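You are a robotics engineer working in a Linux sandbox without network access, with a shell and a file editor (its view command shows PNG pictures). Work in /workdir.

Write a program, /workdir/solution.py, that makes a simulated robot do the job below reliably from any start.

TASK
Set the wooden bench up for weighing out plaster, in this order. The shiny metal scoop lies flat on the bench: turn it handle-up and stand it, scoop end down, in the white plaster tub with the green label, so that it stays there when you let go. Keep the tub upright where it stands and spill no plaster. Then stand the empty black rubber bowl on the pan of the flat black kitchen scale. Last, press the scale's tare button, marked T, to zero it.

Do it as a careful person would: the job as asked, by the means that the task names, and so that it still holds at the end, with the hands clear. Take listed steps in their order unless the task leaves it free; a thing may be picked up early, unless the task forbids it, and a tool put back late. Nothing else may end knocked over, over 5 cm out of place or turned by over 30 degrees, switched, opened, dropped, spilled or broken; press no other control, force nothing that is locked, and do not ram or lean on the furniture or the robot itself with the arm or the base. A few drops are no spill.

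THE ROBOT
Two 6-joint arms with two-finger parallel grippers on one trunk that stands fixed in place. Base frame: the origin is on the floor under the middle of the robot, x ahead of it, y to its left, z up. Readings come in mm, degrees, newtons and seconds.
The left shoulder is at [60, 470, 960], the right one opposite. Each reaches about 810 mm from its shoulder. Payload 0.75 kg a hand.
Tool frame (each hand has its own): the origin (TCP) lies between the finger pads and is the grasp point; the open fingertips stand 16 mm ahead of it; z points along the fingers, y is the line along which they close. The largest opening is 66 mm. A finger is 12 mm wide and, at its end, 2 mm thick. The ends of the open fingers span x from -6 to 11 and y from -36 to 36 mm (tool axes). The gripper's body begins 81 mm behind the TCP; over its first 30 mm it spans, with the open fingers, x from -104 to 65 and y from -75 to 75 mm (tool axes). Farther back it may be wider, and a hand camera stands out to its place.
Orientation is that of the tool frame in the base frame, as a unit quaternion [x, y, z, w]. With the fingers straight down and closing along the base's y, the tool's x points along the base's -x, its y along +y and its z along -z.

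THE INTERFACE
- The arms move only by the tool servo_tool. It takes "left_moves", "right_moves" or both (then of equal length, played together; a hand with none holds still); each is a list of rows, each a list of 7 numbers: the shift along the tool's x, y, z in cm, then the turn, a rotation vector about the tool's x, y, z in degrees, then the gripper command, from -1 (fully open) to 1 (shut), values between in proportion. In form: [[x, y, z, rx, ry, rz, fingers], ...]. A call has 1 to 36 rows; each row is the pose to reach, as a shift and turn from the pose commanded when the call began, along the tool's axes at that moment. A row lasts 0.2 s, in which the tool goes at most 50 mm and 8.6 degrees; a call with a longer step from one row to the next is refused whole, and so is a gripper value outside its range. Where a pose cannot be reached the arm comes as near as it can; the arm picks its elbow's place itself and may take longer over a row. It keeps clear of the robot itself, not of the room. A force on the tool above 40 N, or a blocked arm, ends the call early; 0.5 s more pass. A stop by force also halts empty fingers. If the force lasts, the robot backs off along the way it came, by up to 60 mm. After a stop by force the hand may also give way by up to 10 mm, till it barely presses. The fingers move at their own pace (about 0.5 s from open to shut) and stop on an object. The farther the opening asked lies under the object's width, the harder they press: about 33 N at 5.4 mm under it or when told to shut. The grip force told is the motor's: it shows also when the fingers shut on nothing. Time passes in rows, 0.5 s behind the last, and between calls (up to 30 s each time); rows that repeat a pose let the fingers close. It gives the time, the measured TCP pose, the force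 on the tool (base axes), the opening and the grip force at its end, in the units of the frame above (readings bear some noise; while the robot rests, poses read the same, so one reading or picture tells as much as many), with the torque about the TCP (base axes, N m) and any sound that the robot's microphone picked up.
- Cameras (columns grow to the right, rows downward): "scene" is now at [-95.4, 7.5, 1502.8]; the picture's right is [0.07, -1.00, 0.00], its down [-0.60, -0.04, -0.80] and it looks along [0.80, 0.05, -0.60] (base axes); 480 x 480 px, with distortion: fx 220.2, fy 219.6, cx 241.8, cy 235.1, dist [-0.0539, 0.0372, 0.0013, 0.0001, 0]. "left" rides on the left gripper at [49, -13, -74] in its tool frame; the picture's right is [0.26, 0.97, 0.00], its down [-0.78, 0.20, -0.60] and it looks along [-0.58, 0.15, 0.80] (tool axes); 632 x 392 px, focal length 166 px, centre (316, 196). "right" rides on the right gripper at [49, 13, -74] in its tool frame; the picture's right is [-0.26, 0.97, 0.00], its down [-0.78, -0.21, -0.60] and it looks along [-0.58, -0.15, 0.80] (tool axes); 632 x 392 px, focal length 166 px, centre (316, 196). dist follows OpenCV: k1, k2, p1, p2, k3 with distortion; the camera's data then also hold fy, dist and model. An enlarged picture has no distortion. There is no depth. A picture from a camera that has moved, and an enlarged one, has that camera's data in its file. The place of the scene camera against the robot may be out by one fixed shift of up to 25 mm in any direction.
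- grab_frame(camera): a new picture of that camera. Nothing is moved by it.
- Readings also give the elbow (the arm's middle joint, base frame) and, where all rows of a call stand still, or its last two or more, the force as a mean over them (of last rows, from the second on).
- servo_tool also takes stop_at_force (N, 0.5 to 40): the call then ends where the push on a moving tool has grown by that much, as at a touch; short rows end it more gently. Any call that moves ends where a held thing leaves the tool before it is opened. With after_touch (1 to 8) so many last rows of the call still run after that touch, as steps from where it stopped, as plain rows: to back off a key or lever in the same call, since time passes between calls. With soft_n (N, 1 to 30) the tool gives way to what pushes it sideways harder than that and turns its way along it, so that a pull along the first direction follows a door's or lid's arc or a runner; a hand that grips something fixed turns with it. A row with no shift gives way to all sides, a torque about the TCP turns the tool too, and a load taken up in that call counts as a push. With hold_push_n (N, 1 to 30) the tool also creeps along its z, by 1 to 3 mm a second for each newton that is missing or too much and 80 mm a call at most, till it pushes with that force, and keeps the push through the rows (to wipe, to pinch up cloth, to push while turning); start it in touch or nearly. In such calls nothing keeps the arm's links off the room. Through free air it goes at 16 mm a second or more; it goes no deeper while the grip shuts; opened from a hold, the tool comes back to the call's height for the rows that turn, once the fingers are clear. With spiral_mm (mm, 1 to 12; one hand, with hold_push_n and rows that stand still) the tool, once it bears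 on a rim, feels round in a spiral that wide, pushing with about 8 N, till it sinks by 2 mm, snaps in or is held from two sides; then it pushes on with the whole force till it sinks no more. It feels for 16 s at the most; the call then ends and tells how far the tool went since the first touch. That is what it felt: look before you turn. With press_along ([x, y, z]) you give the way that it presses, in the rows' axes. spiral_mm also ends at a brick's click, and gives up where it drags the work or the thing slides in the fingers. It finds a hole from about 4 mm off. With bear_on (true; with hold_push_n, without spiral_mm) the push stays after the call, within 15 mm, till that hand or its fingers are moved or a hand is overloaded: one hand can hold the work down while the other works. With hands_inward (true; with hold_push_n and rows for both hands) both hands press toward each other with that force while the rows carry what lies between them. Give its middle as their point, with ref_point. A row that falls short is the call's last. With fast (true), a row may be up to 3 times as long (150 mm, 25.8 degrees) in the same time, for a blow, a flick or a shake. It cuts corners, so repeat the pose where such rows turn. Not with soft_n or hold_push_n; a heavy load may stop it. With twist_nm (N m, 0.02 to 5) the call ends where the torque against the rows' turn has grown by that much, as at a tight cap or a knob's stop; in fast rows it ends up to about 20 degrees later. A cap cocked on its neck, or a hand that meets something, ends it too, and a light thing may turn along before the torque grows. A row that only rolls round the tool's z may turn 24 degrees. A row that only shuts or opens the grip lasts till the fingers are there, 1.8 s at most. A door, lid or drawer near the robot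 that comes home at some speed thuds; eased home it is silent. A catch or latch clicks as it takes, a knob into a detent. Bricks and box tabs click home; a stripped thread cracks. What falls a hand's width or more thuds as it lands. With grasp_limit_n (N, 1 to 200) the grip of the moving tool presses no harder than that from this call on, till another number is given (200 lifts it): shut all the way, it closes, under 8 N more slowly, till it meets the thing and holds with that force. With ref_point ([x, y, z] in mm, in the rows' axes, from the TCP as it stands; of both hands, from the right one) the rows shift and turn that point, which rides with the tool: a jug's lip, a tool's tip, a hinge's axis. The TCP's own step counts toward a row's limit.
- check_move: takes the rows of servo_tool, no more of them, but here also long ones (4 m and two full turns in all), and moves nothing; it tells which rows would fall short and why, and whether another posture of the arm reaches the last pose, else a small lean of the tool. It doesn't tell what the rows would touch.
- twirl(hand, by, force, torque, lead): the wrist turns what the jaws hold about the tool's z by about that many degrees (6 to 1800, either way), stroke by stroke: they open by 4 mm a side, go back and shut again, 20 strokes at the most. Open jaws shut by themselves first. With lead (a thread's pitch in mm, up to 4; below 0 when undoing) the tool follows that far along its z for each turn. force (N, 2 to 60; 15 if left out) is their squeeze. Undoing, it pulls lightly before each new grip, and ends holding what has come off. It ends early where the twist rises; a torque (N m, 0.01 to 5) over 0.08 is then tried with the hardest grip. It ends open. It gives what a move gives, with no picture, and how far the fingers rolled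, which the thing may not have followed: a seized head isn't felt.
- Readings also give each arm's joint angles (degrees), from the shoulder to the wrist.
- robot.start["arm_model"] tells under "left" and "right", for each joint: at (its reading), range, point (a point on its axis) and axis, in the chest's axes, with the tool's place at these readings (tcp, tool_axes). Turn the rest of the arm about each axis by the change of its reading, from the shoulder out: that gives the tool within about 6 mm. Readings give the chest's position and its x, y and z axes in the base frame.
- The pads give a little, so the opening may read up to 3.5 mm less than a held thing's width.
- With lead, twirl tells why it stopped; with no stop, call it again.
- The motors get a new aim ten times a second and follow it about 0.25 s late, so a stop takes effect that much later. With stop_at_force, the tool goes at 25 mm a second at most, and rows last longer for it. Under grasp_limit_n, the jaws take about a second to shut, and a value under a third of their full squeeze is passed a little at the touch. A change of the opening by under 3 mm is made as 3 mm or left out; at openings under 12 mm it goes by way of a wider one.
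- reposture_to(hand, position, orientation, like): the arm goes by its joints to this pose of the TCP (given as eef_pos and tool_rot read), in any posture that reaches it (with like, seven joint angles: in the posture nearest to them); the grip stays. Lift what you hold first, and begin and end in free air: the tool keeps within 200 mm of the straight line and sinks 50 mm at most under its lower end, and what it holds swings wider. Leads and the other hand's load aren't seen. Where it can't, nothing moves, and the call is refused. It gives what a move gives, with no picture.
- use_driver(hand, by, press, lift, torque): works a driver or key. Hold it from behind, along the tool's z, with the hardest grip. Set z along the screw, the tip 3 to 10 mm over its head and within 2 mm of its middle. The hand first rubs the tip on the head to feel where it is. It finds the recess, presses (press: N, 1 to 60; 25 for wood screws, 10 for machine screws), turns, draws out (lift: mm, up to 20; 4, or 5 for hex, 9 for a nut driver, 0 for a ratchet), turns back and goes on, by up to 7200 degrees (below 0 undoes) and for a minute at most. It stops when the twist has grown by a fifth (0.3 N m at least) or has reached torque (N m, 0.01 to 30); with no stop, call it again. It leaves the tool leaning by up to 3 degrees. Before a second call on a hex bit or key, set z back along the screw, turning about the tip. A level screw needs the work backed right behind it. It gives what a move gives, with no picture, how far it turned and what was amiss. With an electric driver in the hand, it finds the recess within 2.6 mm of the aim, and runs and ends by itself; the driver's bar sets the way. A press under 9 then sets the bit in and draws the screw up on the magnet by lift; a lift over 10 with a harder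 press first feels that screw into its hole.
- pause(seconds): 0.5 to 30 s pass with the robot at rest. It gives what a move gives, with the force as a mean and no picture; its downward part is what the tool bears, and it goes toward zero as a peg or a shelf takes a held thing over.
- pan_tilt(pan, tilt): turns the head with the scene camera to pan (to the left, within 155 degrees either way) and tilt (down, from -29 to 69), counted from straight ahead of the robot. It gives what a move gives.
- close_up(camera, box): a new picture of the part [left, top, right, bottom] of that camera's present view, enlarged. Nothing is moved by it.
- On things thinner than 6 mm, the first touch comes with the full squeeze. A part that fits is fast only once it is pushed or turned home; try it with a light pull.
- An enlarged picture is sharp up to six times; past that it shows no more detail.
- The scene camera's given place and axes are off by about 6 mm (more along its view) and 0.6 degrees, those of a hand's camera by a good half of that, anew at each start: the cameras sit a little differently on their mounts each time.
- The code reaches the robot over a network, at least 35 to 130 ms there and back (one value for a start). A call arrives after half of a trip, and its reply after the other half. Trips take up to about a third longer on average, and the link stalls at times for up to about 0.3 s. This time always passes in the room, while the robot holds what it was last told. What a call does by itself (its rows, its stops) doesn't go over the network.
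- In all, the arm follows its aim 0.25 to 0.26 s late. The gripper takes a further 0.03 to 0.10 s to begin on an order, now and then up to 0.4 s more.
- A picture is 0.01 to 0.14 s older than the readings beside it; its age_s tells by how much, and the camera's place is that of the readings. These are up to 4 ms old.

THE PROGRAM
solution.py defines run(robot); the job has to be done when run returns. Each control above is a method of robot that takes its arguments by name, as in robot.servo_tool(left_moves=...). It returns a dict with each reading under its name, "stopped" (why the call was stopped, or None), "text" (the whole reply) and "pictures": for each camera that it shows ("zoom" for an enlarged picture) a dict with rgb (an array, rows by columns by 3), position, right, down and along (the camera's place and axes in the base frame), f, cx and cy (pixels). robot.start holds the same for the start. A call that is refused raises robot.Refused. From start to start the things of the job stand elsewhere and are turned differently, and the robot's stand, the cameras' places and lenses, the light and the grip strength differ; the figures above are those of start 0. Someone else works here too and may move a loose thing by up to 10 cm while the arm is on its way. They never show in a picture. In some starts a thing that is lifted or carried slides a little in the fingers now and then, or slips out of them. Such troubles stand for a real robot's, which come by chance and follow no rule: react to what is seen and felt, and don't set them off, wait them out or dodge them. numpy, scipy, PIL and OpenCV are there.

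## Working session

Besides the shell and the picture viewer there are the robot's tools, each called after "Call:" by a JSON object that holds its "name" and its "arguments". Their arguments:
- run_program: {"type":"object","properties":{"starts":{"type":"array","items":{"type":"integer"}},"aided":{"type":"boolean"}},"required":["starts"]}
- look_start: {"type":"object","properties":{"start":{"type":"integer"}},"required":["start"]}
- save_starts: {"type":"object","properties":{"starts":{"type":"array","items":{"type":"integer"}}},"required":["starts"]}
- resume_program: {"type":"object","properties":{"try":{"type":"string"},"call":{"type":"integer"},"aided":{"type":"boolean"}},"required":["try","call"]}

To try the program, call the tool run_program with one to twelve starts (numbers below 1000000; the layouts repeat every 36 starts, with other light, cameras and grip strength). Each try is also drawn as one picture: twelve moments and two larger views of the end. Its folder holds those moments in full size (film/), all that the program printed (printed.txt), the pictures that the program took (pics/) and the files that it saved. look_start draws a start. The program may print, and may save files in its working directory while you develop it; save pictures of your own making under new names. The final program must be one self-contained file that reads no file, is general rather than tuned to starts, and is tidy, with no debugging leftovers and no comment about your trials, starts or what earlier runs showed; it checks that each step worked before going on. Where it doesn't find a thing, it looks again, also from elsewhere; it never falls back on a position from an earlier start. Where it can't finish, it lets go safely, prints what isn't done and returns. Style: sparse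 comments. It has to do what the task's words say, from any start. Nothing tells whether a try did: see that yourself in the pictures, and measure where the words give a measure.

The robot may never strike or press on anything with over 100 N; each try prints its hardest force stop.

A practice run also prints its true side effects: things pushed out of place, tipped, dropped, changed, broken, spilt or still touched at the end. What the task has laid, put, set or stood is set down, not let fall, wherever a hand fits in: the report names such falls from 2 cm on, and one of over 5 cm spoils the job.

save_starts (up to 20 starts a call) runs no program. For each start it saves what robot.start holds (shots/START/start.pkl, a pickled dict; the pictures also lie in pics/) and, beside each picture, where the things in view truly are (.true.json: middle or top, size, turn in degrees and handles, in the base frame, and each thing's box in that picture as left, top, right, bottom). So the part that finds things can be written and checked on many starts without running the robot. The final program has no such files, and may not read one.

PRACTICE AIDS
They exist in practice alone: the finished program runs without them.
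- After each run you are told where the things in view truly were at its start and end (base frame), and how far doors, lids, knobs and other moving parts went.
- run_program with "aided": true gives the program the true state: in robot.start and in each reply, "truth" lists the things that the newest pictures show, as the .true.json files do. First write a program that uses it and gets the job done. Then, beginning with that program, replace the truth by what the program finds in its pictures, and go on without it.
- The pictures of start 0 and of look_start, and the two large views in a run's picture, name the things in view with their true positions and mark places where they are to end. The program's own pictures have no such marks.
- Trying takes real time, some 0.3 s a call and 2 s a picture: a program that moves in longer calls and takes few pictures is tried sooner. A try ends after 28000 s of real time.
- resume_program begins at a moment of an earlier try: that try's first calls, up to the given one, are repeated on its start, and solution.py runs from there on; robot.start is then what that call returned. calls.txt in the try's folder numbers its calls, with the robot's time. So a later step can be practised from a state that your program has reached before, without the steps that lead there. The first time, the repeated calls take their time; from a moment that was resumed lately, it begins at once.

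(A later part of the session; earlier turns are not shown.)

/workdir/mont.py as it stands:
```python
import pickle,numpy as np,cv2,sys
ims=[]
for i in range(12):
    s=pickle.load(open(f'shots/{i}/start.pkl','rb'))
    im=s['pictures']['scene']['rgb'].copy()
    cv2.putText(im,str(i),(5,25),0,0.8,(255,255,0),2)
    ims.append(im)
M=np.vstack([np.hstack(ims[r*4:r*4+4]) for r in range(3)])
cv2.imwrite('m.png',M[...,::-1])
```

```bash
cd /workdir/dev; ls -la . ../runs; cat p0_head.py p3_arm.py
```

```text
.:
total 92
drwxr-xr-x 2 agent agent  4096 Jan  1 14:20 .
drwxr-xr-x 7 agent agent  4096 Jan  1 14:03 ..
-rw-r--r-- 1 agent agent  9252 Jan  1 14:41 aided.py
-rw-r--r-- 1 agent agent   769 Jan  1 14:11 an1.py
-rw-r--r-- 1 agent agent  1463 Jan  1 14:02 e1.py
-rw-r--r-- 1 agent agent  1798 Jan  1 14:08 e2.py
-rw-r--r-- 1 agent agent   460 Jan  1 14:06 g1.py
-rw-r--r-- 1 agent agent  2378 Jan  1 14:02 k0.py
-rw-r--r-- 1 agent agent   987 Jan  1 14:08 kin.py
-rw-r--r-- 1 agent agent   675 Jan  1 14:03 mont.py
-rw-r--r-- 1 agent agent  1786 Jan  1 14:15 p0_head.py
-rw-r--r-- 1 agent agent 10151 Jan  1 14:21 p3_arm.py
-rw-r--r-- 1 agent agent  7166 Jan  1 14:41 p4_plan.py
-rw-r--r-- 1 agent agent  1342 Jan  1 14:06 reach.py
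-rw-r--r-- 1 agent agent   839 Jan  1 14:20 show.py
-rw-r--r-- 1 agent agent  1878 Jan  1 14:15 t_plan.py
-rw-r--r-- 1 agent agent   210 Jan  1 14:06 truth.py
-rw-r--r-- 1 agent agent   941 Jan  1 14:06 util.py

../runs:
total 64
drwxr-xr-x 16 agent agent 4096 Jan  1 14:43 .
drwxr-xr-x  7 agent agent 4096 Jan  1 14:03 ..
drwxr-xr-x  4 agent agent 4096 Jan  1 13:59 003_start0
drwxr-xr-x  4 agent agent 4096 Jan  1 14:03 004_start0
drwxr-xr-x  4 agent agent 4096 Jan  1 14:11 005_start0
drwxr-xr-x  4 agent agent 4096 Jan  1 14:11 005_start1
drwxr-xr-x  4 agent agent 4096 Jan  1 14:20 006_start0
drwxr-xr-x  4 agent agent 4096 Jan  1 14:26 007_start1
drwxr-xr-x  4 agent agent 4096 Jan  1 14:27 007_start5
drwxr-xr-x  4 agent agent 4096 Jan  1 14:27 007_start7
drwxr-xr-x  4 agent agent 4096 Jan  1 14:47 008_start11
drwxr-xr-x  4 agent agent 4096 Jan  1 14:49 008_start12
drwxr-xr-x  4 agent agent 4096 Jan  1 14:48 008_start15
drwxr-xr-x  4 agent agent 4096 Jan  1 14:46 008_start2
drwxr-xr-x  4 agent agent 4096 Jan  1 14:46 008_start3
drwxr-xr-x  4 agent agent 4096 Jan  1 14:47 008_start4
"""Stand the scoop in the plaster tub, put the bowl on the scale and tare the scale."""
import itertools
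from dataclasses import dataclass, field

import cv2
import numpy as np
from scipy.spatial.transform import Rotation

# Lengths are in mm, angles in radians.
DEG = np.pi / 180
UP = np.array([0.0, 0.0, 1.0])
BENCH_Z = 880.0


class Failed(Exception):
    """A step could not be done."""


def unit(v):
    return v / np.linalg.norm(v, axis=-1, keepdims=True)


def wrap(a):
    return (a + np.pi) % (2 * np.pi) - np.pi


def rot_z(a):
    c, s, o = np.cos(a), np.sin(a), np.zeros(np.shape(a))
    return np.stack([c, -s, o, s, c, o, o, o, o + 1], -1).reshape(np.shape(a) + (3, 3))


def rot_y(a):
    c, s, o = np.cos(a), np.sin(a), np.zeros(np.shape(a))
    return np.stack([c, o, s, o, o + 1, o, -s, o, c], -1).reshape(np.shape(a) + (3, 3))


def rot(vector):
    return Rotation.from_rotvec(vector).as_matrix()


def rotvec(matrix):
    return Rotation.from_matrix(matrix).as_rotvec()


def heading(v):
    return np.arctan2(v[1], v[0])


def frame(y, z):
    return np.stack([np.cross(y, z), y, z], -1)


def pointing(yaw, tilt):
    """Tool axes with the fingers swung out from straight down by tilt, toward yaw."""
    return rot_z(yaw) @ rot_y(np.pi - tilt)


@dataclass
class Pose:
    p: np.ndarray
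    R: np.ndarray = field(default_factory=lambda: np.eye(3))

    def __matmul__(self, other):
        return Pose(self.p + self.R @ other.p, self.R @ other.R)

    def __call__(self, points):
        return self.p + np.asarray(points, float) @ self.R.T

    def inverse(self):
        return Pose(-self.R.T @ self.p, self.R.T)

    def shifted(self, by):
        return Pose(self.p + by, self.R)

    def backed(self, by):
        return self.shifted(-by * self.R[:, 2])


# ---------------------------------------------------------------- arms

UPPER_ARM, FOREARM, HAND = 305.9, 300.0, 200.0
JOINT_ZERO = np.array([0, 11.3, -11.3, 0, 0, 0]) * DEG
JOINT_LOW = np.array([-170, -60, 0, -168, -100, -170]) * DEG
JOINT_HIGH = np.array([170, 78, 150, 168, 121, 170]) * DEG
# Friction and weight leave each joint this far off its command, by the way it last turned.
LAG_RISING = np.array([-0.15, 0.15, 0.0, -0.2, 0.0, -0.2]) * DEG
LAG_FALLING = np.array([0.15, 2.0, 0.95, 0.3, 0.45, 0.17]) * DEG
WIDEST = 66.0


def hand_points(opening):
    """Points on the hull of the hand in tool axes; the first four are the fingertips."""
    w = opening / 2
    points = [(x, s * (w + out), z)
              for out, z, xs in ((2, 16, (-6, 11)), (20, -20, (-12, 16)), (42, -52, (-18, 20)))
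              for x in xs for s in (-1, 1)]
    points += [(x, y, z) for x in (-40, 0, 40) for y in (-75, -38, 0, 38, 75) for z in (-81, -115)]
    points += [(x, y, z) for x in (-104, -72, 65) for y in (-35, 0, 35) for z in (-81, -115)]
    points += [(55, -15, -62), (55, 15, -62)]
    points += [(45 * np.cos(a), 45 * np.sin(a), z) for a in np.arange(8) * 45 * DEG for z in (-160, -215)]
    return np.array(points, float)


def clearance(points, posts):
    """Least distance of each set of points from the bench and from posts (x, y, radius, top)."""
    gap = points[..., 2] - BENCH_Z
    for x, y, radius, top in posts:
        side = np.hypot(points[..., 0] - x, points[..., 1] - y) - radius
        over = points[..., 2] - top
        outside = np.hypot(np.maximum(side, 0), np.maximum(over, 0))
        gap = np.minimum(gap, outside + np.minimum(np.maximum(side, over), 0))
    return gap.min(-1)


class Arm:
    """One arm, moved along joint paths with the lag of its soft joints fed forward."""

    def __init__(self, robot, side):
        self.robot, self.side = robot, side
        start = robot.start
        self.shoulder = np.add(start["chest position"], start["arm_model"][side]["point"][1])
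        self.signs = np.array([-1, 1, 1, -1, 1, -1]) if side == "left" else np.ones(6)
        self.read(start)
        self.aim = self.pose
        self.aim_known = False
        self.rising = np.zeros(6, bool)
        self.extra_lag = np.zeros(6)
        self.opening = WIDEST

    def read(self, reply):
        side = self.side
        self.reply = reply
        self.pose = Pose(np.array(reply[side + "_eef_pos"], float),
                         Rotation.from_quat(reply[side + "_tool_rot"]).as_matrix())
        self.q = np.delete(reply[side + "_joint angles"], 2) * self.signs * DEG + JOINT_ZERO
        self.width = reply[side + "_width"]

    def forward(self, q):
        upper = rot_z(q[..., 0]) @ rot_y(q[..., 1])
        fore = upper @ rot_y(q[..., 2])
        tool = fore @ rot_z(q[..., 3]) @ rot_y(q[..., 4]) @ rot_z(q[..., 5])
        return self.shoulder + UPPER_ARM * upper[..., 2] + FOREARM * fore[..., 2] + HAND * tool[..., 2], tool

    def stretch(self, pose):
        return np.linalg.norm(pose.backed(HAND).p - self.shoulder)

    def joints(self, pose, near=None):
        """Elbow-up joint angles, with the wrist bent forward or as near to `near` as can be."""
        wrist = pose.backed(HAND).p - self.shoulder
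        span = min(np.linalg.norm(wrist), UPPER_ARM + FOREARM - 1.5)
        yaw, slope = heading(wrist), np.arccos(unit(wrist)[2])
        inner, outer = (np.arccos((a * a + span * span - b * b) / (2 * a * span))
                        for a, b in ((UPPER_ARM, FOREARM), (FOREARM, UPPER_ARM)))
        m = (rot_z(yaw) @ rot_y(slope + outer)).T @ pose.R
        q = np.array([yaw, slope - inner, inner + outer, np.arctan2(m[1, 2], m[0, 2]),
                      np.arccos(np.clip(m[2, 2], -1, 1)), np.arctan2(m[2, 1], -m[2, 0])])
        if near is None:
            return q
        options = [near + wrap(c - near) for c in (q, q * [1, 1, 1, 1, -1, 1] + [0, 0, 0, np.pi, 0, np.pi])]
        return min(options, key=lambda c: np.abs(c - near).sum())

    def strain(self, *poses):
        """How awkward these poses are to pass through in turn: 0 if easy, inf if out of reach."""
        cost, q = 0.0, None
        for pose in poses:
            q, stretch = self.joints(pose, q), self.stretch(pose)
            margin = np.minimum(q - JOINT_LOW, JOINT_HIGH - q)[3:].min()
            if stretch > 598 or margin < 0:
                return np.inf
            cost = max(cost, max(0, (stretch - 565) / 15) ** 2 + max(0, 2 - margin / (7 * DEG)) ** 2
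                       + max(0, 4 - abs(q[4]) / (7 * DEG)) ** 2)
        return cost

    def follow(self, path, step=30.0, turn=6.0, free=True, **options):
        """Run along the joint path. False if a force ended the move early."""
        begin, commands = self.q, []
        for before, q in zip([begin, *path], path):
            self.rising = np.where(np.abs(q - before) > 0.03 * DEG, q > before, self.rising)
            lag = np.where(self.rising, LAG_RISING, LAG_FALLING)
            commands.append(q - lag - self.extra_lag * np.exp(-np.abs(q - begin) / (10 * DEG)))
        poses = [self.aim]
        for p, R in zip(*self.forward(np.array(commands))):
            last = poses[-1]
            spin = rotvec(last.R.T @ R)
            n = int(max(np.linalg.norm(p - last.p) / step, np.linalg.norm(spin) / (turn * DEG))) + 1
            poses += [Pose(last.p + (p - last.p) * k / n, last.R @ rot(spin * k / n)) for k in range(1, n + 1)]
        poses = poses[1:] + poses[-1:]
        for i in range(0, len(poses), 28):
            if not self.send(poses[i:i + 28], **options):
                return False
        if free:
            found = np.clip(self.q - commands[-1] - lag, -0.8 * DEG, 0.8 * DEG) * [1, 1, 1, 0, 1, 0]
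            self.extra_lag = np.where(np.abs(self.q - begin) > 0.2 * DEG, found, self.extra_lag)
        return True

    def send(self, poses, **options):
        back = self.aim.inverse()
        grip = 1 - 2 * self.opening / WIDEST
        rows = [[*(step.p / 10), *(rotvec(step.R) / DEG), grip] for step in (back @ pose for pose in poses)]
        self.read(self.robot.servo_tool(**{self.side + "_moves": np.array(rows).tolist()}, **options))
        if self.reply["stopped"]:
            self.aim, self.aim_known = self.pose, False
            return False
        self.aim = poses[-1]
        return True

    def reposture(self, q):
        """Go to these joints by an absolute move, after which the commanded pose is known."""
        p, R = self.forward(q)
        like = np.insert((q - JOINT_ZERO) * self.signs / DEG, 2, 0)
        self.read(self.robot.reposture_to(hand=self.side, position=p.tolist(), like=like.tolist(),
                                          orientation=Rotation.from_matrix(R).as_quat().tolist()))
        self.aim, self.aim_known = Pose(p, R), not self.reply["stopped"]
        self.extra_lag = np.zeros(6)

    def fingers(self, opening, **options):
        self.opening = opening
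        self.send([self.aim] * 3, **options)

    def line(self, goal, step=20.0, **options):
        begin, spin = self.pose, rotvec(self.pose.R.T @ goal.R)
        n = int(max(np.linalg.norm(goal.p - begin.p) / (0.8 * step), np.linalg.norm(spin) / (4 * DEG))) + 1
        path = [self.q]
        for k in range(1, n + 1):
            between = Pose(begin.p + (goal.p - begin.p) * k / n, begin.R @ rot(spin * k / n))
            path.append(self.joints(between, path[-1]))
        return self.follow(path[1:], **options)

    def reach(self, goal, within=3.0):
        """Go straight to the goal and work off what the joints fall short by."""
        for _ in range(3):
            self.line(goal)
            if np.linalg.norm(self.pose.p - goal.p) < within:
                break

    def feel(self, goal, beyond, step=6.0, lag=7.0):
        """Creep to the goal and on, till the soft arm lags behind. Tells if it met something."""
        way = unit(goal.p - self.pose.p)
        length = np.linalg.norm(goal.p - self.pose.p)
        for along in np.arange(step - length, beyond + step / 2, step):
            target = goal.shifted(along * way)
            moved = self.follow([self.joints(target, self.q)], step=4.0, free=False)
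            print('      feel', round(along), target.p - self.pose.p, self.reply[self.side + "_force"])
            if not moved or (target.p - self.pose.p) @ way > lag:
                return True
        return False

    def travel(self, goal, posts, load=None):
        """Swing over to the goal, arching as high as it takes to clear the posts."""
        if not self.aim_known:
            self.reposture(self.q)
        points = hand_points(self.width)
        if load is not None:
            points = np.vstack([points, load])
        q = self.joints(goal)
        for _ in range(3):
            if self.follow(self.arch(q, posts, points)) and np.abs(self.q - q).max() < 25 * DEG:
                return
            self.reposture(self.q)
        raise Failed(f"the {self.side} arm is held up on its way")

    def arch(self, goal, posts, points):
        def path(n, raised, folded):
            t = np.linspace(0, 1, n + 1)[:, None]
            bump = np.sin(np.pi * t) * np.array([0, -raised, folded, 0, 0, 0])
            return self.q + (goal - self.q) * t * t * (3 - 2 * t) + bump

        def cost(shape):
            p, R = self.forward(path(24, *shape))
            swept = p[:, None] + points @ R.transpose(0, 2, 1)
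            gaps = clearance(swept, posts)
            wanted = np.minimum(45, np.minimum(gaps[0] + 4 * np.arange(25), gaps[-1] + 4 * np.arange(25)[::-1]))
            beyond = swept[..., 0].max() - swept[[0, -1], :, 0].max()
            return max(0, (wanted - gaps).max()) + 0.3 * max(0, beyond) + (shape[0] + abs(shape[1])) / (8 * DEG)

        shape = min(itertools.product(np.arange(0, 50, 5) * DEG, np.arange(-20, 41, 10) * DEG), key=cost)
        p, R = self.forward(path(24, *shape))
        pace = max(np.linalg.norm(np.diff(p, axis=0), axis=1).max() / 28,
                   np.linalg.norm(rotvec(R[:-1].transpose(0, 2, 1) @ R[1:]), axis=1).max() / (5.5 * DEG))
        return path(int(24 * pace) + 2, *shape)[1:]
```

```bash
cd /workdir/dev; cat p4_plan.py aided.py
```

```text
# ---------------------------------------------------------------- grasp planning

HANDLE_GRIP = np.array([62.0, 0.0, 25.0])
SCOOP_HULL = np.array([(x, y, z) for x in (-60, -20, 21) for y, z in ((-37, 41), (37, 41), (-25, 3), (25, 3))]
                      + [(-110, 0, 10), (-95, -25, 15), (-95, 25, 15), (110, 0, 25)], float)
SCOOP_TIP = np.array([-110.0, 0.0, 10.0])
SCOOP_UPRIGHT = rot_y(-98 * DEG)
TUB_HEIGHT, BOWL_HEIGHT, RIM_RADIUS, SCALE_HEIGHT = 100.0, 60.0, 60.0, 18.0
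BOWL_HULL = np.array([(r * np.cos(a), r * np.sin(a), z) for a in np.arange(10) * 36 * DEG
                      for r, z in ((52, 0), (RIM_RADIUS, BOWL_HEIGHT))])
PAN = np.array([18.0, 0.0, SCALE_HEIGHT])
BUTTON = np.array([-86.0, -55.0, SCALE_HEIGHT + 3])


def crowding(poses, points, posts, wanted=25.0):
    """A cost for coming nearer than wanted to the bench or the posts."""
    gap = min(clearance(pose(points), posts) for pose in poses)
    return np.inf if gap < 4 else max(0, (wanted - gap) / 7) ** 2


def scoop_in_tub(tub, yaw, height):
    """The upright scoop with its tip at this height over the middle of the tub's foot."""
    R = rot_z(yaw) @ SCOOP_UPRIGHT
    return Pose(tub.p + rot_z(yaw) @ [12, 0, height] - R @ SCOOP_TIP, R)


def plan_standing(arm, tub, held, posts):
    """Cost and yaw of the best way to stand the scoop in the tub; held is the scoop in tool axes."""
    best, grip = (np.inf, 0.0), held.inverse()
    outward = heading(tub.p - arm.shoulder)
    twist = heading((SCOOP_UPRIGHT @ grip.R)[:, 2])
    for swing in np.arange(-50, 31, 5) * DEG:
        yaw = outward + swing - twist
        over, down = (scoop_in_tub(tub, yaw, height) @ grip for height in (TUB_HEIGHT + 15, 5))
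        cost = arm.strain(over, down) + abs(swing + 25 * DEG) / (20 * DEG)
        if cost < best[0]:
            best = min(best, (cost + crowding([down], hand_points(50), posts), yaw))
    return best


def handle_grip(pitch, lean):
    """The tool in the scoop's axes, pitched toward the scoop end and leaning about the handle."""
    R = rot([lean, 0, 0]) @ pointing(0.0, -pitch)
    return Pose(HANDLE_GRIP, R).backed(2 + 8 * abs(np.sin(lean)))


def handle_opening(lean):
    return float(np.interp(abs(lean), [0, 35 * DEG], [56, 36]))


def grip_cost(arm, scoop, pitch, lean, posts):
    grip = scoop @ handle_grip(pitch, lean)
    cost = arm.strain(grip, grip.backed(50)) + (lean / (14 * DEG)) ** 2
    if np.isfinite(cost):
        cost += crowding([grip, grip.backed(25), grip.backed(50)], hand_points(handle_opening(lean))[8:], posts)
    return cost


def plan_scoop(arm, scoop, tub, posts):
    """Cost, pitch and lean of the best grip from which the scoop can go straight into the tub."""
    best = (np.inf, 0.0, 0.0)
    for pitch in np.arange(0, 36, 5) * DEG:
        standing = plan_standing(arm, tub, handle_grip(pitch, 0.0).inverse(), posts)[0]
        standing += abs(pitch - 20 * DEG) / (20 * DEG)
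        for lean in np.arange(-25, 26, 5) * DEG:
            if standing < best[0]:
                best = min(best, (standing + grip_cost(arm, scoop, pitch, lean, posts), pitch, lean))
    return best


def plan_any_grip(arm, scoop, posts):
    return min((grip_cost(arm, scoop, pitch, lean, posts) + (pitch / (25 * DEG)) ** 2, pitch, lean)
               for pitch in np.arange(-50, 41, 5) * DEG for lean in np.arange(-40, 41, 5) * DEG)


def plan_laying(arm, scoop, held, tub, posts, is_bare):
    """A bare place to lay the scoop down in, from which it can go straight into the tub."""
    options = []
    for x, y, yaw in itertools.product(range(520, 621, 25), range(-150, 151, 50), np.arange(-180, 180, 20) * DEG):
        place = Pose(np.array([x, scoop.p[1] + y, scoop.p[2]]), rot_z(yaw))
        tool = place @ held.inverse()
        cost = arm.strain(tool, tool.backed(50))
        if cost < 4 and is_bare(place(SCOOP_HULL)):
            cost += crowding([tool], hand_points(50)[8:], posts, 35)
            cost += crowding([place.shifted(50 * UP)], SCOOP_HULL, posts, 50)
            cost += abs(wrap(yaw - heading(scoop.R[:, 0]))) / (90 * DEG) + np.linalg.norm(place.p - scoop.p) / 150
            options.append((cost + grip_cost(arm, place, 10 * DEG, 0.0, posts), len(options), place))
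    for cost, _, place in sorted(options)[:5]:
        if np.isfinite(cost + plan_scoop(arm, place, tub, posts)[0]):
            return place
    raise Failed("no place to lay the scoop down for a better grip")


def rim_grip(azimuth, swing, lean):
    """The tool on the bowl's wall, swung along the wall and leaning out from it."""
    out = rot_z(azimuth)[:, 0]
    down = -np.cos(lean) * UP - np.sin(lean) * out
    across = np.cos(lean) * out - np.sin(lean) * UP
    along = rot(across * swing) @ down
    return Pose(54 * out + (BOWL_HEIGHT - 14) * UP, frame(across, along))


def plan_setting(arm, scale, held, posts):
    """Cost and tool pose of the best way to stand the held bowl on the pan."""
    best = (np.inf, 0, None)
    for i in range(24):
        tool = Pose(scale(PAN), rot_z(i * 15 * DEG)) @ held.inverse()
        cost = arm.strain(tool, tool.shifted(35 * UP), tool.backed(50)) + (arm.joints(tool)[5] / (150 * DEG)) ** 2
        if cost < best[0]:
            best = min(best, (cost + crowding([tool, tool.backed(50)], hand_points(45)[4:], posts, 30), i, tool))
    return best[0], best[2]


def plan_bowl(arm, bowl, scale, posts):
    """The best grip on the bowl's wall, in the bowl's axes."""
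    options = []
    for azimuth, swing, lean, flip in itertools.product(
            np.arange(0, 360, 10) * DEG, np.arange(-55, 56, 5) * DEG, (6 * DEG, 12 * DEG, 18 * DEG), (0.0, np.pi)):
        grip = rim_grip(azimuth, swing, lean) @ Pose(np.zeros(3), rot_z(flip))
        tool = bowl @ grip
        if arm.stretch(tool) < 598 and tool.R[2, 0] < 0.2:
            cost = arm.strain(tool, tool.backed(60)) + (swing / (25 * DEG)) ** 2 + ((lean - 6 * DEG) / (8 * DEG)) ** 2
            cost += (arm.joints(tool)[5] / (150 * DEG)) ** 2
            options.append((cost, len(options), grip))
    best = (np.inf, 0, None)
    for cost, i, grip in sorted(options):
        if cost >= best[0]:
            break
        tool = bowl @ grip
        cost += crowding([tool, tool.backed(60)], hand_points(45)[4:], posts, 30)
        if cost < best[0]:
            best = min(best, (cost + plan_setting(arm, scale, grip.inverse(), posts)[0], i, grip))
    if best[2] is None:
        raise Failed("the bowl is out of reach")
    return best[2]


def plan_press(arm, scale, posts):
    """The tool with its shut fingertips on the tare button."""
    button = scale(BUTTON)
    options = []
    for tilt, roll in itertools.product(np.arange(0, 41, 5) * DEG, np.arange(-60, 61, 30) * DEG):
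        R = pointing(heading(button - arm.shoulder), tilt) @ rot_z(roll)
        tool = Pose(button - R @ [2.5, 0, 16], R)
        cost = arm.strain(tool, tool.shifted(70 * UP)) + (tilt / (10 * DEG)) ** 2 + abs(roll)
        options.append((cost + crowding([tool], hand_points(0)[4:], posts), len(options), tool))
    cost, _, tool = min(options)
    if not np.isfinite(cost):
        raise Failed("the tare button is out of reach")
    return tool


import pickle
REC=[]
np.set_printoptions(precision=1,suppress=True,linewidth=200)
def project(c,P):
    P=np.asarray(P,float)-c['position']; z=np.maximum(P@c['along'],5); x=P@c['right']/z; y=P@c['down']/z
    if 'dist' in c:
        k1,k2,p1,p2,k3=c['dist']; r2=x*x+y*y; g=1+k1*r2+k2*r2**2+k3*r2**3
        x,y=x*g+2*p1*x*y+p2*(r2+2*x*x),y*g+p1*(r2+2*y*y)+2*p2*x*y
    return np.stack([c['f']*x+c['cx'],c.get('fy',c['f'])*y+c['cy']],-1)
class Job:
    def __init__(s,robot):
        s.robot=robot; s.L=Arm(robot,'left'); s.R=Arm(robot,'right'); s.T={}; s.note(robot.start)
    def note(s,r):
        for t in r.get('truth',[]): s.T[t['name']]=t
    def rec(s,tag,name,pic,r):
        s.note(r); p=dict(pic); p['png']=cv2.imencode('.png',p.pop('rgb'))[1]
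        REC.append(dict(tag=tag,cam=name,pic=p,truth=dict(s.T),held=(s.held.p,s.held.R) if hasattr(s,'held') else None,arms={a.side:(a.pose.p,a.pose.R,a.width,a.q) for a in (s.L,s.R)}))
        pickle.dump(REC,open('rec.pkl','wb'))
    def snap(s,tag,name):
        r=s.robot.grab_frame(camera=name); c=r['pictures'][name]; s.rec(tag,name,c,r); return c
    def zoom(s,tag,name,c,P,m):
        P=np.asarray(P,float).reshape(-1,3)
        P=np.vstack([P+d for d in m*np.array([[1,0,0],[-1,0,0],[0,1,0],[0,-1,0]])])
        uv=project(c,P); h,w=c['rgb'].shape[:2]
        lo=np.clip(uv.min(0),0,[w-10,h-10]); hi=np.clip(uv.max(0),lo+10,[w,h])
        r=s.robot.close_up(camera=name,box=[int(lo[0]),int(lo[1]),int(hi[0]),int(hi[1])]); s.rec(tag+'_z',name,r['pictures']['zoom'],r)
    def pose(s,n):
        if n=='scale':
            p=s.T['kitchen scale pan']['top']; return Pose(np.array([p[0]-18,p[1],880.]))
        t=s.T[{'scoop':'flour scoop','tub':'plaster tub','bowl':'rubber bowl'}[n]]
        return Pose(np.array([*t['centre'][:2],880.]),rot_z(t['yaw']*DEG if n=='scoop' else 0.))
    def say(s,tag,a,goal=None):
        r=a.reply
        print(tag,a.side,'t',r['clock'],'p',a.pose.p,'err',None if goal is None else (a.pose.p-goal.p,rotvec(a.pose.R@goal.R.T)/DEG),'w',a.width,r[a.side+'_grasp_force'],'F',r[a.side+'_force'],(r['stopped'] or '')[:70],[l for l in r['text'].split('\n') if 'sound' in l or 'hear' in l])
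    def tr(s,n):
        t=s.T[n]; print('   truth',n,t.get('centre'),t.get('yaw'),t.get('tilt'),t.get('foot_top_z'),t.get('handles'),t.get('now'))
    def posts(s):
        return [(*s.pose('tub').p[:2],60,980),(*s.pose('bowl').p[:2],60,940)]
    def park(s,a,posts):
        a.travel(Pose(np.array([250,640 if a.side=='left' else -640,1150.]),pointing(0.,0.)),posts)
    def pick(s,a,b):
        L=s.L; sc=s.pose('scoop'); g=sc@handle_grip(a,b)
        looks=[g.backed(bk).shifted(-f*sc.R[:,0]+up*UP) for bk in (90,70,110) for f in (70,40,0) for up in (0,)]
        look=min(enumerate(looks),key=lambda e:L.strain(e[1])+e[0]*0.7+crowding([e[1]],hand_points(66),s.posts(),40))[1]
        L.opening=66; L.travel(look,s.posts()); s.say('look',L,look)
        c=s.snap('scoop_look','left'); s.zoom('scoop_look','left',c,sc(SCOOP_HULL),35)
        sc=s.pose('scoop'); g=sc@handle_grip(a,b)
        L.opening=handle_opening(b); L.reach(g.backed(45)); s.say('hover',L,g.backed(45))
        c=s.snap('scoop_hover','left'); s.zoom('scoop_hover','left',c,sc(SCOOP_HULL),20)
        sc=s.pose('scoop'); g=sc@handle_grip(a,b)
        L.reach(g); s.say('grip',L,g); s.snap('scoop_at','left')
        L.fingers(0); s.say('shut',L); s.snap('scoop_shut','left'); s.tr('flour scoop')
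        held=L.pose.inverse()@sc
        up=g.backed(40).shifted(25*UP)
        if L.stretch(up)>597: up=g.backed(55)
        L.line(up); s.say('lift',L,up); s.snap('scoop_lift','left'); s.zoom('scoop_lift','scene',s.c,(L.pose@held)(SCOOP_HULL),50); s.tr('flour scoop')
        return held
    def run(s):
        robot,L,R=s.robot,s.L,s.R
        for a in (L,R):
            a.reposture(a.joints(Pose(np.array([250,640 if a.side=='left' else -640,1150.]),pointing(0.,0.))))
        robot.pan_tilt(pan=0,tilt=42); s.c=c=s.snap('survey','scene')
        s.zoom('survey','scene',c,[[440,-520,880],[440,560,880],[800,0,1000]],0)
        for n,m in (('scoop',140),('tub',110),('bowl',110),('scale',150)):
            s.zoom('s_'+n,'scene',c,[s.pose(n).p,s.pose(n).p+[0,0,60]],m)
        tub=s.pose('tub')
        cost,a,b=plan_scoop(L,s.pose('scoop'),tub,s.posts()); print('plan',cost,a/DEG,b/DEG)
        if cost>9:
            cost,a,b=plan_any_grip(L,s.pose('scoop'),s.posts()); print('any',cost,a/DEG,b/DEG)
            held=s.pick(a,b)
            pl=plan_laying(L,s.pose('scoop'),held,tub,s.posts(),lambda P:P[:,0].min()>480); t=pl@held.inverse()
            L.travel(t.shifted(45*UP),s.posts(),held(SCOOP_HULL)); L.line(t.shifted(25*UP)); s.snap('scoop_carry','left')
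            L.feel(t,25); s.say('laid',L,t)
            L.fingers(handle_opening(b)); L.line(L.pose.backed(70)); s.snap('scoop_laid','left'); s.tr('flour scoop')
            cost,a,b=plan_scoop(L,s.pose('scoop'),tub,s.posts()); print('plan',cost,a/DEG,b/DEG)
        held=s.pick(a,b); grip=held.inverse(); s.held=held
        cost,yaw=plan_standing(L,tub,held,s.posts())
        over=scoop_in_tub(tub,yaw,125)@grip
        near=over.backed(70)
        L.travel(near,s.posts(),held(SCOOP_HULL)); s.say('near',L,near)
        d=unit((tub.p-R.shoulder)*[1,1,0]); w=Pose(tub.p-d*230+260*UP,pointing(heading(d),60*DEG))
        R.travel(w,s.posts()); s.say('watch',R,w)
        for tag,goal in (('near',None),('over',over)):
            if goal is not None:
                tub=s.pose('tub'); goal=scoop_in_tub(tub,yaw,120)@grip; L.reach(goal); s.say(tag,L,goal)
            P=np.vstack([(L.pose@held)(SCOOP_HULL),tub.p])
            s.snap(tag,'left'); s.zoom(tag,'scene',c,P,70); k=s.snap(tag,'right'); s.zoom(tag,'right',k,P,70); s.tr('flour scoop'); print('   expect',(L.pose@held)([[0,0,21],[65,0,25]]))
        tub=s.pose('tub')
        L.feel(scoop_in_tub(tub,yaw,80)@grip,0,step=10); L.line(scoop_in_tub(tub,yaw,30)@grip)
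        goal=scoop_in_tub(tub,yaw,4)@grip
        L.feel(goal,25); s.say('down',L,goal); print('   tip',(L.pose@held)([-110,0,10]))
        s.snap('down','left'); s.zoom('down','scene',c,P,70); s.snap('down','right'); s.tr('flour scoop'); s.tr('plaster tub')
        L.fingers(30); s.snap('open','right'); s.tr('flour scoop')
        L.fingers(66); L.line(L.pose.backed(90).shifted(20*UP)); s.say('back',L)
        s.snap('stood','left'); s.zoom('stood','scene',c,P,70); s.snap('stood','right'); s.tr('flour scoop'); s.tr('plaster tub')
        tall=[(*s.pose('tub').p[:2],75,1110)]
        s.park(L,tall)
        s.zoom('stood2','scene',c,P,70)
        bowl,scale=s.pose('bowl'),s.pose('scale')
        g=plan_bowl(R,bowl,scale,tall); t=bowl@g
        look=t.backed(90); R.travel(look,tall+s.posts()); s.say('look',R,look)
        k=s.snap('bowl_look','right'); s.zoom('bowl_look','right',k,bowl(BOWL_HULL),35)
        bowl=s.pose('bowl'); t=bowl@g
        R.opening=45; R.reach(t.backed(50)); s.snap('bowl_hover','right')
        bowl=s.pose('bowl'); t=bowl@g
        R.reach(t); s.say('grip',R,t); s.snap('bowl_at','right')
        R.fingers(0); s.say('shut',R); s.snap('bowl_shut','right'); s.tr('rubber bowl')
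        held=R.pose.inverse()@bowl
        R.line(t.backed(30).shifted(30*UP)); s.say('lift',R); s.snap('bowl_lift','right'); s.tr('rubber bowl')
        s.zoom('bowl_lift','scene',c,(R.pose@held)(BOWL_HULL),60)
        cost,t=plan_setting(R,scale,held,tall)
        R.travel(t.shifted(35*UP),tall+[(*scale.p[:2],130,900)],held(BOWL_HULL)); R.reach(t.shifted(25*UP)); s.say('overpan',R,t.shifted(25*UP))
        s.snap('bowl_over','right'); s.zoom('bowl_over','scene',c,scale.p,150); s.tr('rubber bowl')
        R.feel(t,25); s.say('set',R,t); s.snap('bowl_down','right'); s.tr('rubber bowl')
        R.fingers(45); R.line(R.pose.backed(70)); s.snap('bowl_set','right'); s.tr('rubber bowl')
        posts=tall+[(*s.pose('bowl').p[:2],60,958)]
        t=plan_press(R,s.pose('scale'),posts)
        look=t.shifted(70*UP+[25,0,0]); R.opening=66
        R.travel(look,posts); k=s.snap('tare_look','right'); s.zoom('tare_look','right',k,scale([[-86,-55,18],[-86,30,18]]),40)
        R.opening=0; R.reach(t.shifted(35*UP)); R.reach(t.shifted(15*UP)); s.say('hover',R,t.shifted(15*UP))
        k=s.snap('tare_hover','right'); s.zoom('tare_hover','right',k,scale([[-86,-55,18],[-86,30,18]]),40)
        for f in range(-5,50,5):
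            R.follow([R.joints(t.shifted(-f*UP),R.q)],free=False); s.say('press %d'%f,R,t)
            if 'click' in R.reply['text']: break
        s.snap('tare_press','right'); s.tr('kitchen scale tare button')
        R.line(t.shifted(25*UP)); s.snap('tare_after','right')
        R.line(t.shifted(90*UP)); s.park(R,posts)
        s.zoom('end_scale','scene',c,scale.p,150); s.zoom('end','scene',c,[[440,-520,880],[440,560,880],[800,0,1000]],0)
class Spy:
    def __init__(s,r): s.r=r; s.start=r.start; s.Refused=r.Refused
    def __getattr__(s,n):
        def f(**k):
            o=getattr(s.r,n)(**k)
            ex=[l for l in o['text'].split('\n') if not l.startswith(('clock','left','right','chest','head pan','taken')) and 'times; it' not in l]
            if ex: print('   NOTE',n,ex)
            return o
        return f
def run(robot):
    Job(Spy(robot)).run()
```

```bash
cd /workdir; ls runs/008_start12 runs/008_start12/film; cut -c1-220 runs/008_start12/printed.txt | grep -v "feel" | head -90; cat dev/show.py dev/mont.py dev/truth.py dev/util.py
```

```text
runs/008_start12:
calls.txt
film
film.png
pics
printed.txt
rec.pkl
solution.py

runs/008_start12/film:
00_0s.png
01_11s.png
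02_22s.png
03_34s.png
04_47s.png
05_69s.png
06_87s.png
07_98s.png
08_114s.png
09_128s.png
10_144s.png
11_158s.png
plan inf 0.0 -25.0
any 1.9254896843857183 -29.999999999999996 -5.0
look left t 13.2 p [560.3 246.4 986.1] err (array([ 2.5, -0.5,  1.1]), array([-0. , -0.5, -0.1])) w 66.0 0.1 F [-10.3, 6.2, 0.2]  []
hover left t 17.4 p [649.9 241.8 944.4] err (array([-0.3, -0.1, -1.7]), array([ 0.2,  0.3, -0.1])) w 53.0 0.0 F [-3.9, 3.1, -5.6]  []
grip left t 19.1 p [672.6 236.4 905.9] err (array([-0. , -1.7, -1.4]), array([-0.1, -0.1,  0. ])) w 53.0 0.0 F [-24.1, 9.1, -1.1]  []
shut left t 20.6 p [674.2 236.6 906. ] err None w 18.2 33.4 F [-24.3, 10.2, 0.5]  []
   truth flour scoop [613.0, 240.0, 901.0] 1.0 1 [879.0, 922.0] [[679.0, 242.0, 905.0]] None
lift left t 22.4 p [651.4 242.5 953.8] err (array([ -1.3,   1. , -13. ]), array([ 0.8,  1.3, -0.1])) w 18.0 32.9 F [11.1, -4.3, -5.0]  []
   truth flour scoop [594.0, 241.0, 930.0] 4.0 16 [879.0, 981.0] [[656.0, 247.0, 952.0]] None
laid left t 37.7 p [583.6 351.8 904.9] err (array([ 1.5, -0.3, -1.1]), array([ 0.1, -0.8,  0.1])) w 16.8 32.8 F [9.5, -6.7, 15.9]  []
   truth flour scoop [570.0, 293.0, 901.0] 88.0 21 [869.0, 934.0] [[570.0, 359.0, 905.0]] None
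plan 0.0 20.0 0.0
look left t 45.1 p [571.9 315.5 990.5] err (array([ 1.1, -1. , -1. ]), array([ 0. , -0.3, -0. ])) w 66.0 0.0 F [7.4, -2.2, -3.0]  []
hover left t 47.0 p [573.  370.9 949.9] err (array([ 0.3, -0.1,  0.7]), array([-0.2, -0.1,  0.2])) w 55.9 0.1 F [5.8, -0.8, 6.4]  []
grip left t 48.5 p [572.8 355.2 908.9] err (array([ 0.6, -0.4,  2. ]), array([-0.1, -0.3, -0.1])) w 55.9 0.0 F [5.6, -0.5, 5.6]  []
shut left t 50.0 p [572.7 355.1 908.4] err None w 18.2 33.0 F [-4.0, 2.0, 5.2]  []
   truth flour scoop [573.0, 293.0, 902.0] 86.0 18 [870.0, 933.0] [[575.0, 359.0, 905.0]] None
lift left t 51.8 p [573.4 369.1 965.2] err (array([ 0.7, -0.2, -4.3]), array([ 0.3,  0.2, -0.4])) w 17.8 32.8 F [-1.9, -1.1, -10.6]  []
   truth flour scoop [575.0, 313.0, 937.0] 88.0 23 [873.0, 1000.0] [[575.0, 374.0, 962.0]] None
near left t 62.9 p [ 589.6  174.  1182.3] err (array([ 1.1,  0.5, -5.3]), array([0.5, 0.3, 0.1])) w 17.5 32.5 F [-5.5, 3.1, 0.3]  []
watch right t 72.0 p [ 478.2  -69.2 1140.3] err (array([2.8, 0.4, 0.3]), array([ 0.2, -0.3, -0.1])) w 66.0 0.0 F [-10.7, -11.0, -7.1]  []
   truth flour scoop [624.0, 132.0, 1160.0] 121.0 142 [1074.0, 1247.0] [[598.0, 180.0, 1196.0]] None
   expect [[ 598.2  161.2 1121.6]
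 [ 591.6  171.7 1185.6]]
over left t 76.0 p [ 625.4  115.3 1165.3] err (array([ 0.9,  0. , -2.6]), array([ 0.6, -0. , -0. ])) w 17.5 32.7 F [-1.2, -1.2, -9.2]  []
   truth flour scoop [659.0, 74.0, 1144.0] 120.0 142 [1057.0, 1231.0] [[633.0, 123.0, 1181.0]] None
   expect [[ 634.3  102.6 1104.7]
 [ 627.4  113.  1168.6]]
down left t 95.3 p [ 626.3  114.7 1027.7] err (array([  1.8,  -0.6, -24.2]), array([-0.2, -0.1,  0.2])) w 17.5 33.2 F [3.3, -2.7, 4.3]  []
   tip [649.4  78.7 859.9]
   truth flour scoop [668.0, 74.0, 1012.0] 122.0 148 [933.0, 1091.0] [[639.0, 124.0, 1042.0]] None
   truth plaster tub [641.0, 90.0, 930.0] -129.0 0 [880.0, 980.0] None None
   truth flour scoop [712.0, -6.0, 895.0] 175.0 169 [864.0, 925.0] [[647.0, 1.0, 893.0]] None
back left t 100.7 p [ 580.7  188.7 1060.1] err None w 66.0 0.0 F [17.0, -7.0, -4.0]  []
   truth flour scoop [712.0, -6.0, 895.0] 175.0 169 [865.0, 925.0] [[647.0, 1.0, 893.0]] None
   truth plaster tub [639.0, 91.0, 930.0] -129.0 0 [880.0, 980.0] None None
look right t 113.8 p [ 496.1 -105.5 1011.9] err (array([ 0.3,  1.8, -0.6]), array([ 0.2,  0.1, -0.1])) w 66.0 0.1 F [-17.9, -13.1, -7.0]  []
grip right t 119.4 p [567.  -84.7 917.2] err (array([-5.3, -5.2, -8.8]), array([-0.3,  0.8, -0. ])) w 45.1 0.0 F [9.9, 7.5, -2.0]  []
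shut right t 120.8 p [567.4 -84.1 920.6] err None w 0.0 24.3 F [15.8, 11.6, 0.4]  []
   truth rubber bowl [658.0, -95.0, 910.0] 77.0 0 [880.0, 940.0] None None
lift right t 122.7 p [554.  -96.1 968. ] err None w 0.0 24.3 F [10.3, 7.3, -3.3]  []
   truth rubber bowl [658.0, -95.0, 910.0] 77.0 0 [880.0, 940.0] None None
overpan right t 127.5 p [ 547.8 -231.4  962.9] err (array([-0.7, -0.5, -0.7]), array([-0.2,  0.2, -0.2])) w 0.0 24.8 F [14.7, 8.8, 2.0]  []
   truth rubber bowl [658.0, -95.0, 910.0] 77.0 0 [880.0, 940.0] None None
set right t 137.8 p [ 550.1 -231.2  915.6] err (array([  1.6,  -0.3, -23. ]), array([-0.1,  0. , -0. ])) w 0.0 24.1 F [1.8, 0.2, 5.9]  []
   truth rubber bowl [658.0, -95.0, 910.0] 77.0 0 [880.0, 940.0] None None
   truth rubber bowl [658.0, -95.0, 910.0] 77.0 0 [880.0, 940.0] None None
hover right t 146.2 p [ 475.9 -333.   932.9] err (array([-0.5,  1.2,  0.9]), array([ 0.3, -0.2,  0.1])) w 0.0 26.1 F [2.0, 0.3, 5.2]  []
press -5 right t 147.3 p [ 477.1 -334.5  922.5] err (array([ 0.7, -0.3,  5.5]), array([-0.2, -0.1, -0.1])) w 0.0 25.8 F [1.4, 1.0, 5.7]  []
press 0 right t 148.3 p [ 476.2 -334.4  918.3] err (array([-0.2, -0.2,  1.3]), array([ 0.2, -0.3, -0.1])) w 0.0 25.5 F [2.5, 1.8, 4.9]  []
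   NOTE servo_tool ['heard: click']
press 5 right t 149.2 p [ 476.2 -334.3  915.2] err (array([-0.2, -0.1, -1.8]), array([ 0.1, -0.3, -0.2])) w 0.0 25.4 F [1.4, 0.9, 8.0]  ['heard: click']
   truth kitchen scale tare button [474.0, -335.0, 898.0] None None None [[474.0, -335.0, 899.0]] 1.2
import sys,pickle,cv2,numpy as np
run=sys.argv[1]; cols=int(sys.argv[2]); sc=float(sys.argv[3]); keys=sys.argv[4:]
ims=[]
for rn in run.split(','):
  R=pickle.load(open(f'/workdir/runs/{rn}/rec.pkl','rb'))
  for k in keys:
    for i,r in enumerate(R):
        if k==r['tag'] or k==r['tag']+':'+r['cam'] or k==str(i):
            im=cv2.imdecode(r['pic']['png'],1)[...,::-1].copy(); f=sc*392/im.shape[0]
            im=cv2.resize(im,None,fx=f,fy=f,interpolation=cv2.INTER_AREA)
            cv2.putText(im,f"{rn} {i} {r['tag']} {r['cam']}",(3,13),0,0.42,(0,255,255),1); ims.append(im)
H=max(i.shape[0] for i in ims); W=max(i.shape[1] for i in ims)
rows=(len(ims)+cols-1)//cols; M=np.zeros((rows*H,cols*W,3),np.uint8)
for k,i in enumerate(ims): M[k//cols*H:k//cols*H+i.shape[0],k%cols*W:k%cols*W+i.shape[1]]=i
cv2.imwrite('/workdir/m.png',M)
import sys,cv2,numpy as np
out=sys.argv[1]; cols=int(sys.argv[2]); sc=float(sys.argv[3]); fs=sys.argv[4:]
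ims=[cv2.imread(f) for f in fs]
ims=[cv2.resize(i,None,fx=sc,fy=sc,interpolation=cv2.INTER_AREA if sc<1 else cv2.INTER_CUBIC) for i in ims]
H=max(i.shape[0] for i in ims); W=max(i.shape[1] for i in ims)
rows=(len(ims)+cols-1)//cols
M=np.zeros((rows*H,cols*W,3),np.uint8)
for k,(i,f) in enumerate(zip(ims,fs)):
    p=f.split('/'); lab=(p[-3] if len(p)>2 and p[-2] in('pics','film') else (p[-2] if len(p)>1 else ''))+' '+p[-1][:-4]
    cv2.putText(i,lab,(3,13),0,0.42,(0,255,255),1)
    M[k//cols*H:k//cols*H+i.shape[0],k%cols*W:k%cols*W+i.shape[1]]=i
cv2.imwrite(out,M)
import json,pickle,numpy as np
def load(i):
    T={}
    for c in ('scene','left','right'):
        for t in json.load(open(f'/workdir/shots/{i}/pics/000_{c}.true.json'))['things']: T[t['name']]=t
    return T
import json,cv2,numpy as np
from k0 import project,unit
def loadpic(path):
    c=json.load(open(path+'.json')); c={k:(np.array(v,float) if isinstance(v,list) else v) for k,v in c.items()}
    c['rgb']=cv2.imread(path+'.png')[...,::-1].copy(); return c
def rect(c,O,U,V,ur,vr,s):
    u=np.arange(ur[0],ur[1],1/s); v=np.arange(vr[0],vr[1],1/s)
    P=np.asarray(O,float)+u[None,:,None]*np.asarray(U,float)+v[:,None,None]*np.asarray(V,float)
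    uv=project(c,P).astype(np.float32)
    im=cv2.remap(c['rgb'],uv[...,0],uv[...,1],cv2.INTER_CUBIC)
    for a in range(int(np.ceil(ur[0]/10))*10,ur[1],10):
        x=int((a-ur[0])*s); cv2.line(im,(x,0),(x,8),(255,255,0)); 
        if a%20==0: cv2.putText(im,str(a),(x-10,20),0,0.35,(255,255,0))
    for a in range(int(np.ceil(vr[0]/10))*10,vr[1],10):
        y=int((a-vr[0])*s); cv2.line(im,(0,y),(8,y),(255,255,0))
        if a%20==0: cv2.putText(im,str(a),(10,y+4),0,0.35,(255,255,0))
    return im
```

```bash
cd /workdir/dev; python3 show.py 008_start12 3 0.85 scoop_shut scoop_lift scoop_lift_z scoop_carry scoop_laid near:left near_z over:left
```

```text
(no output)
```

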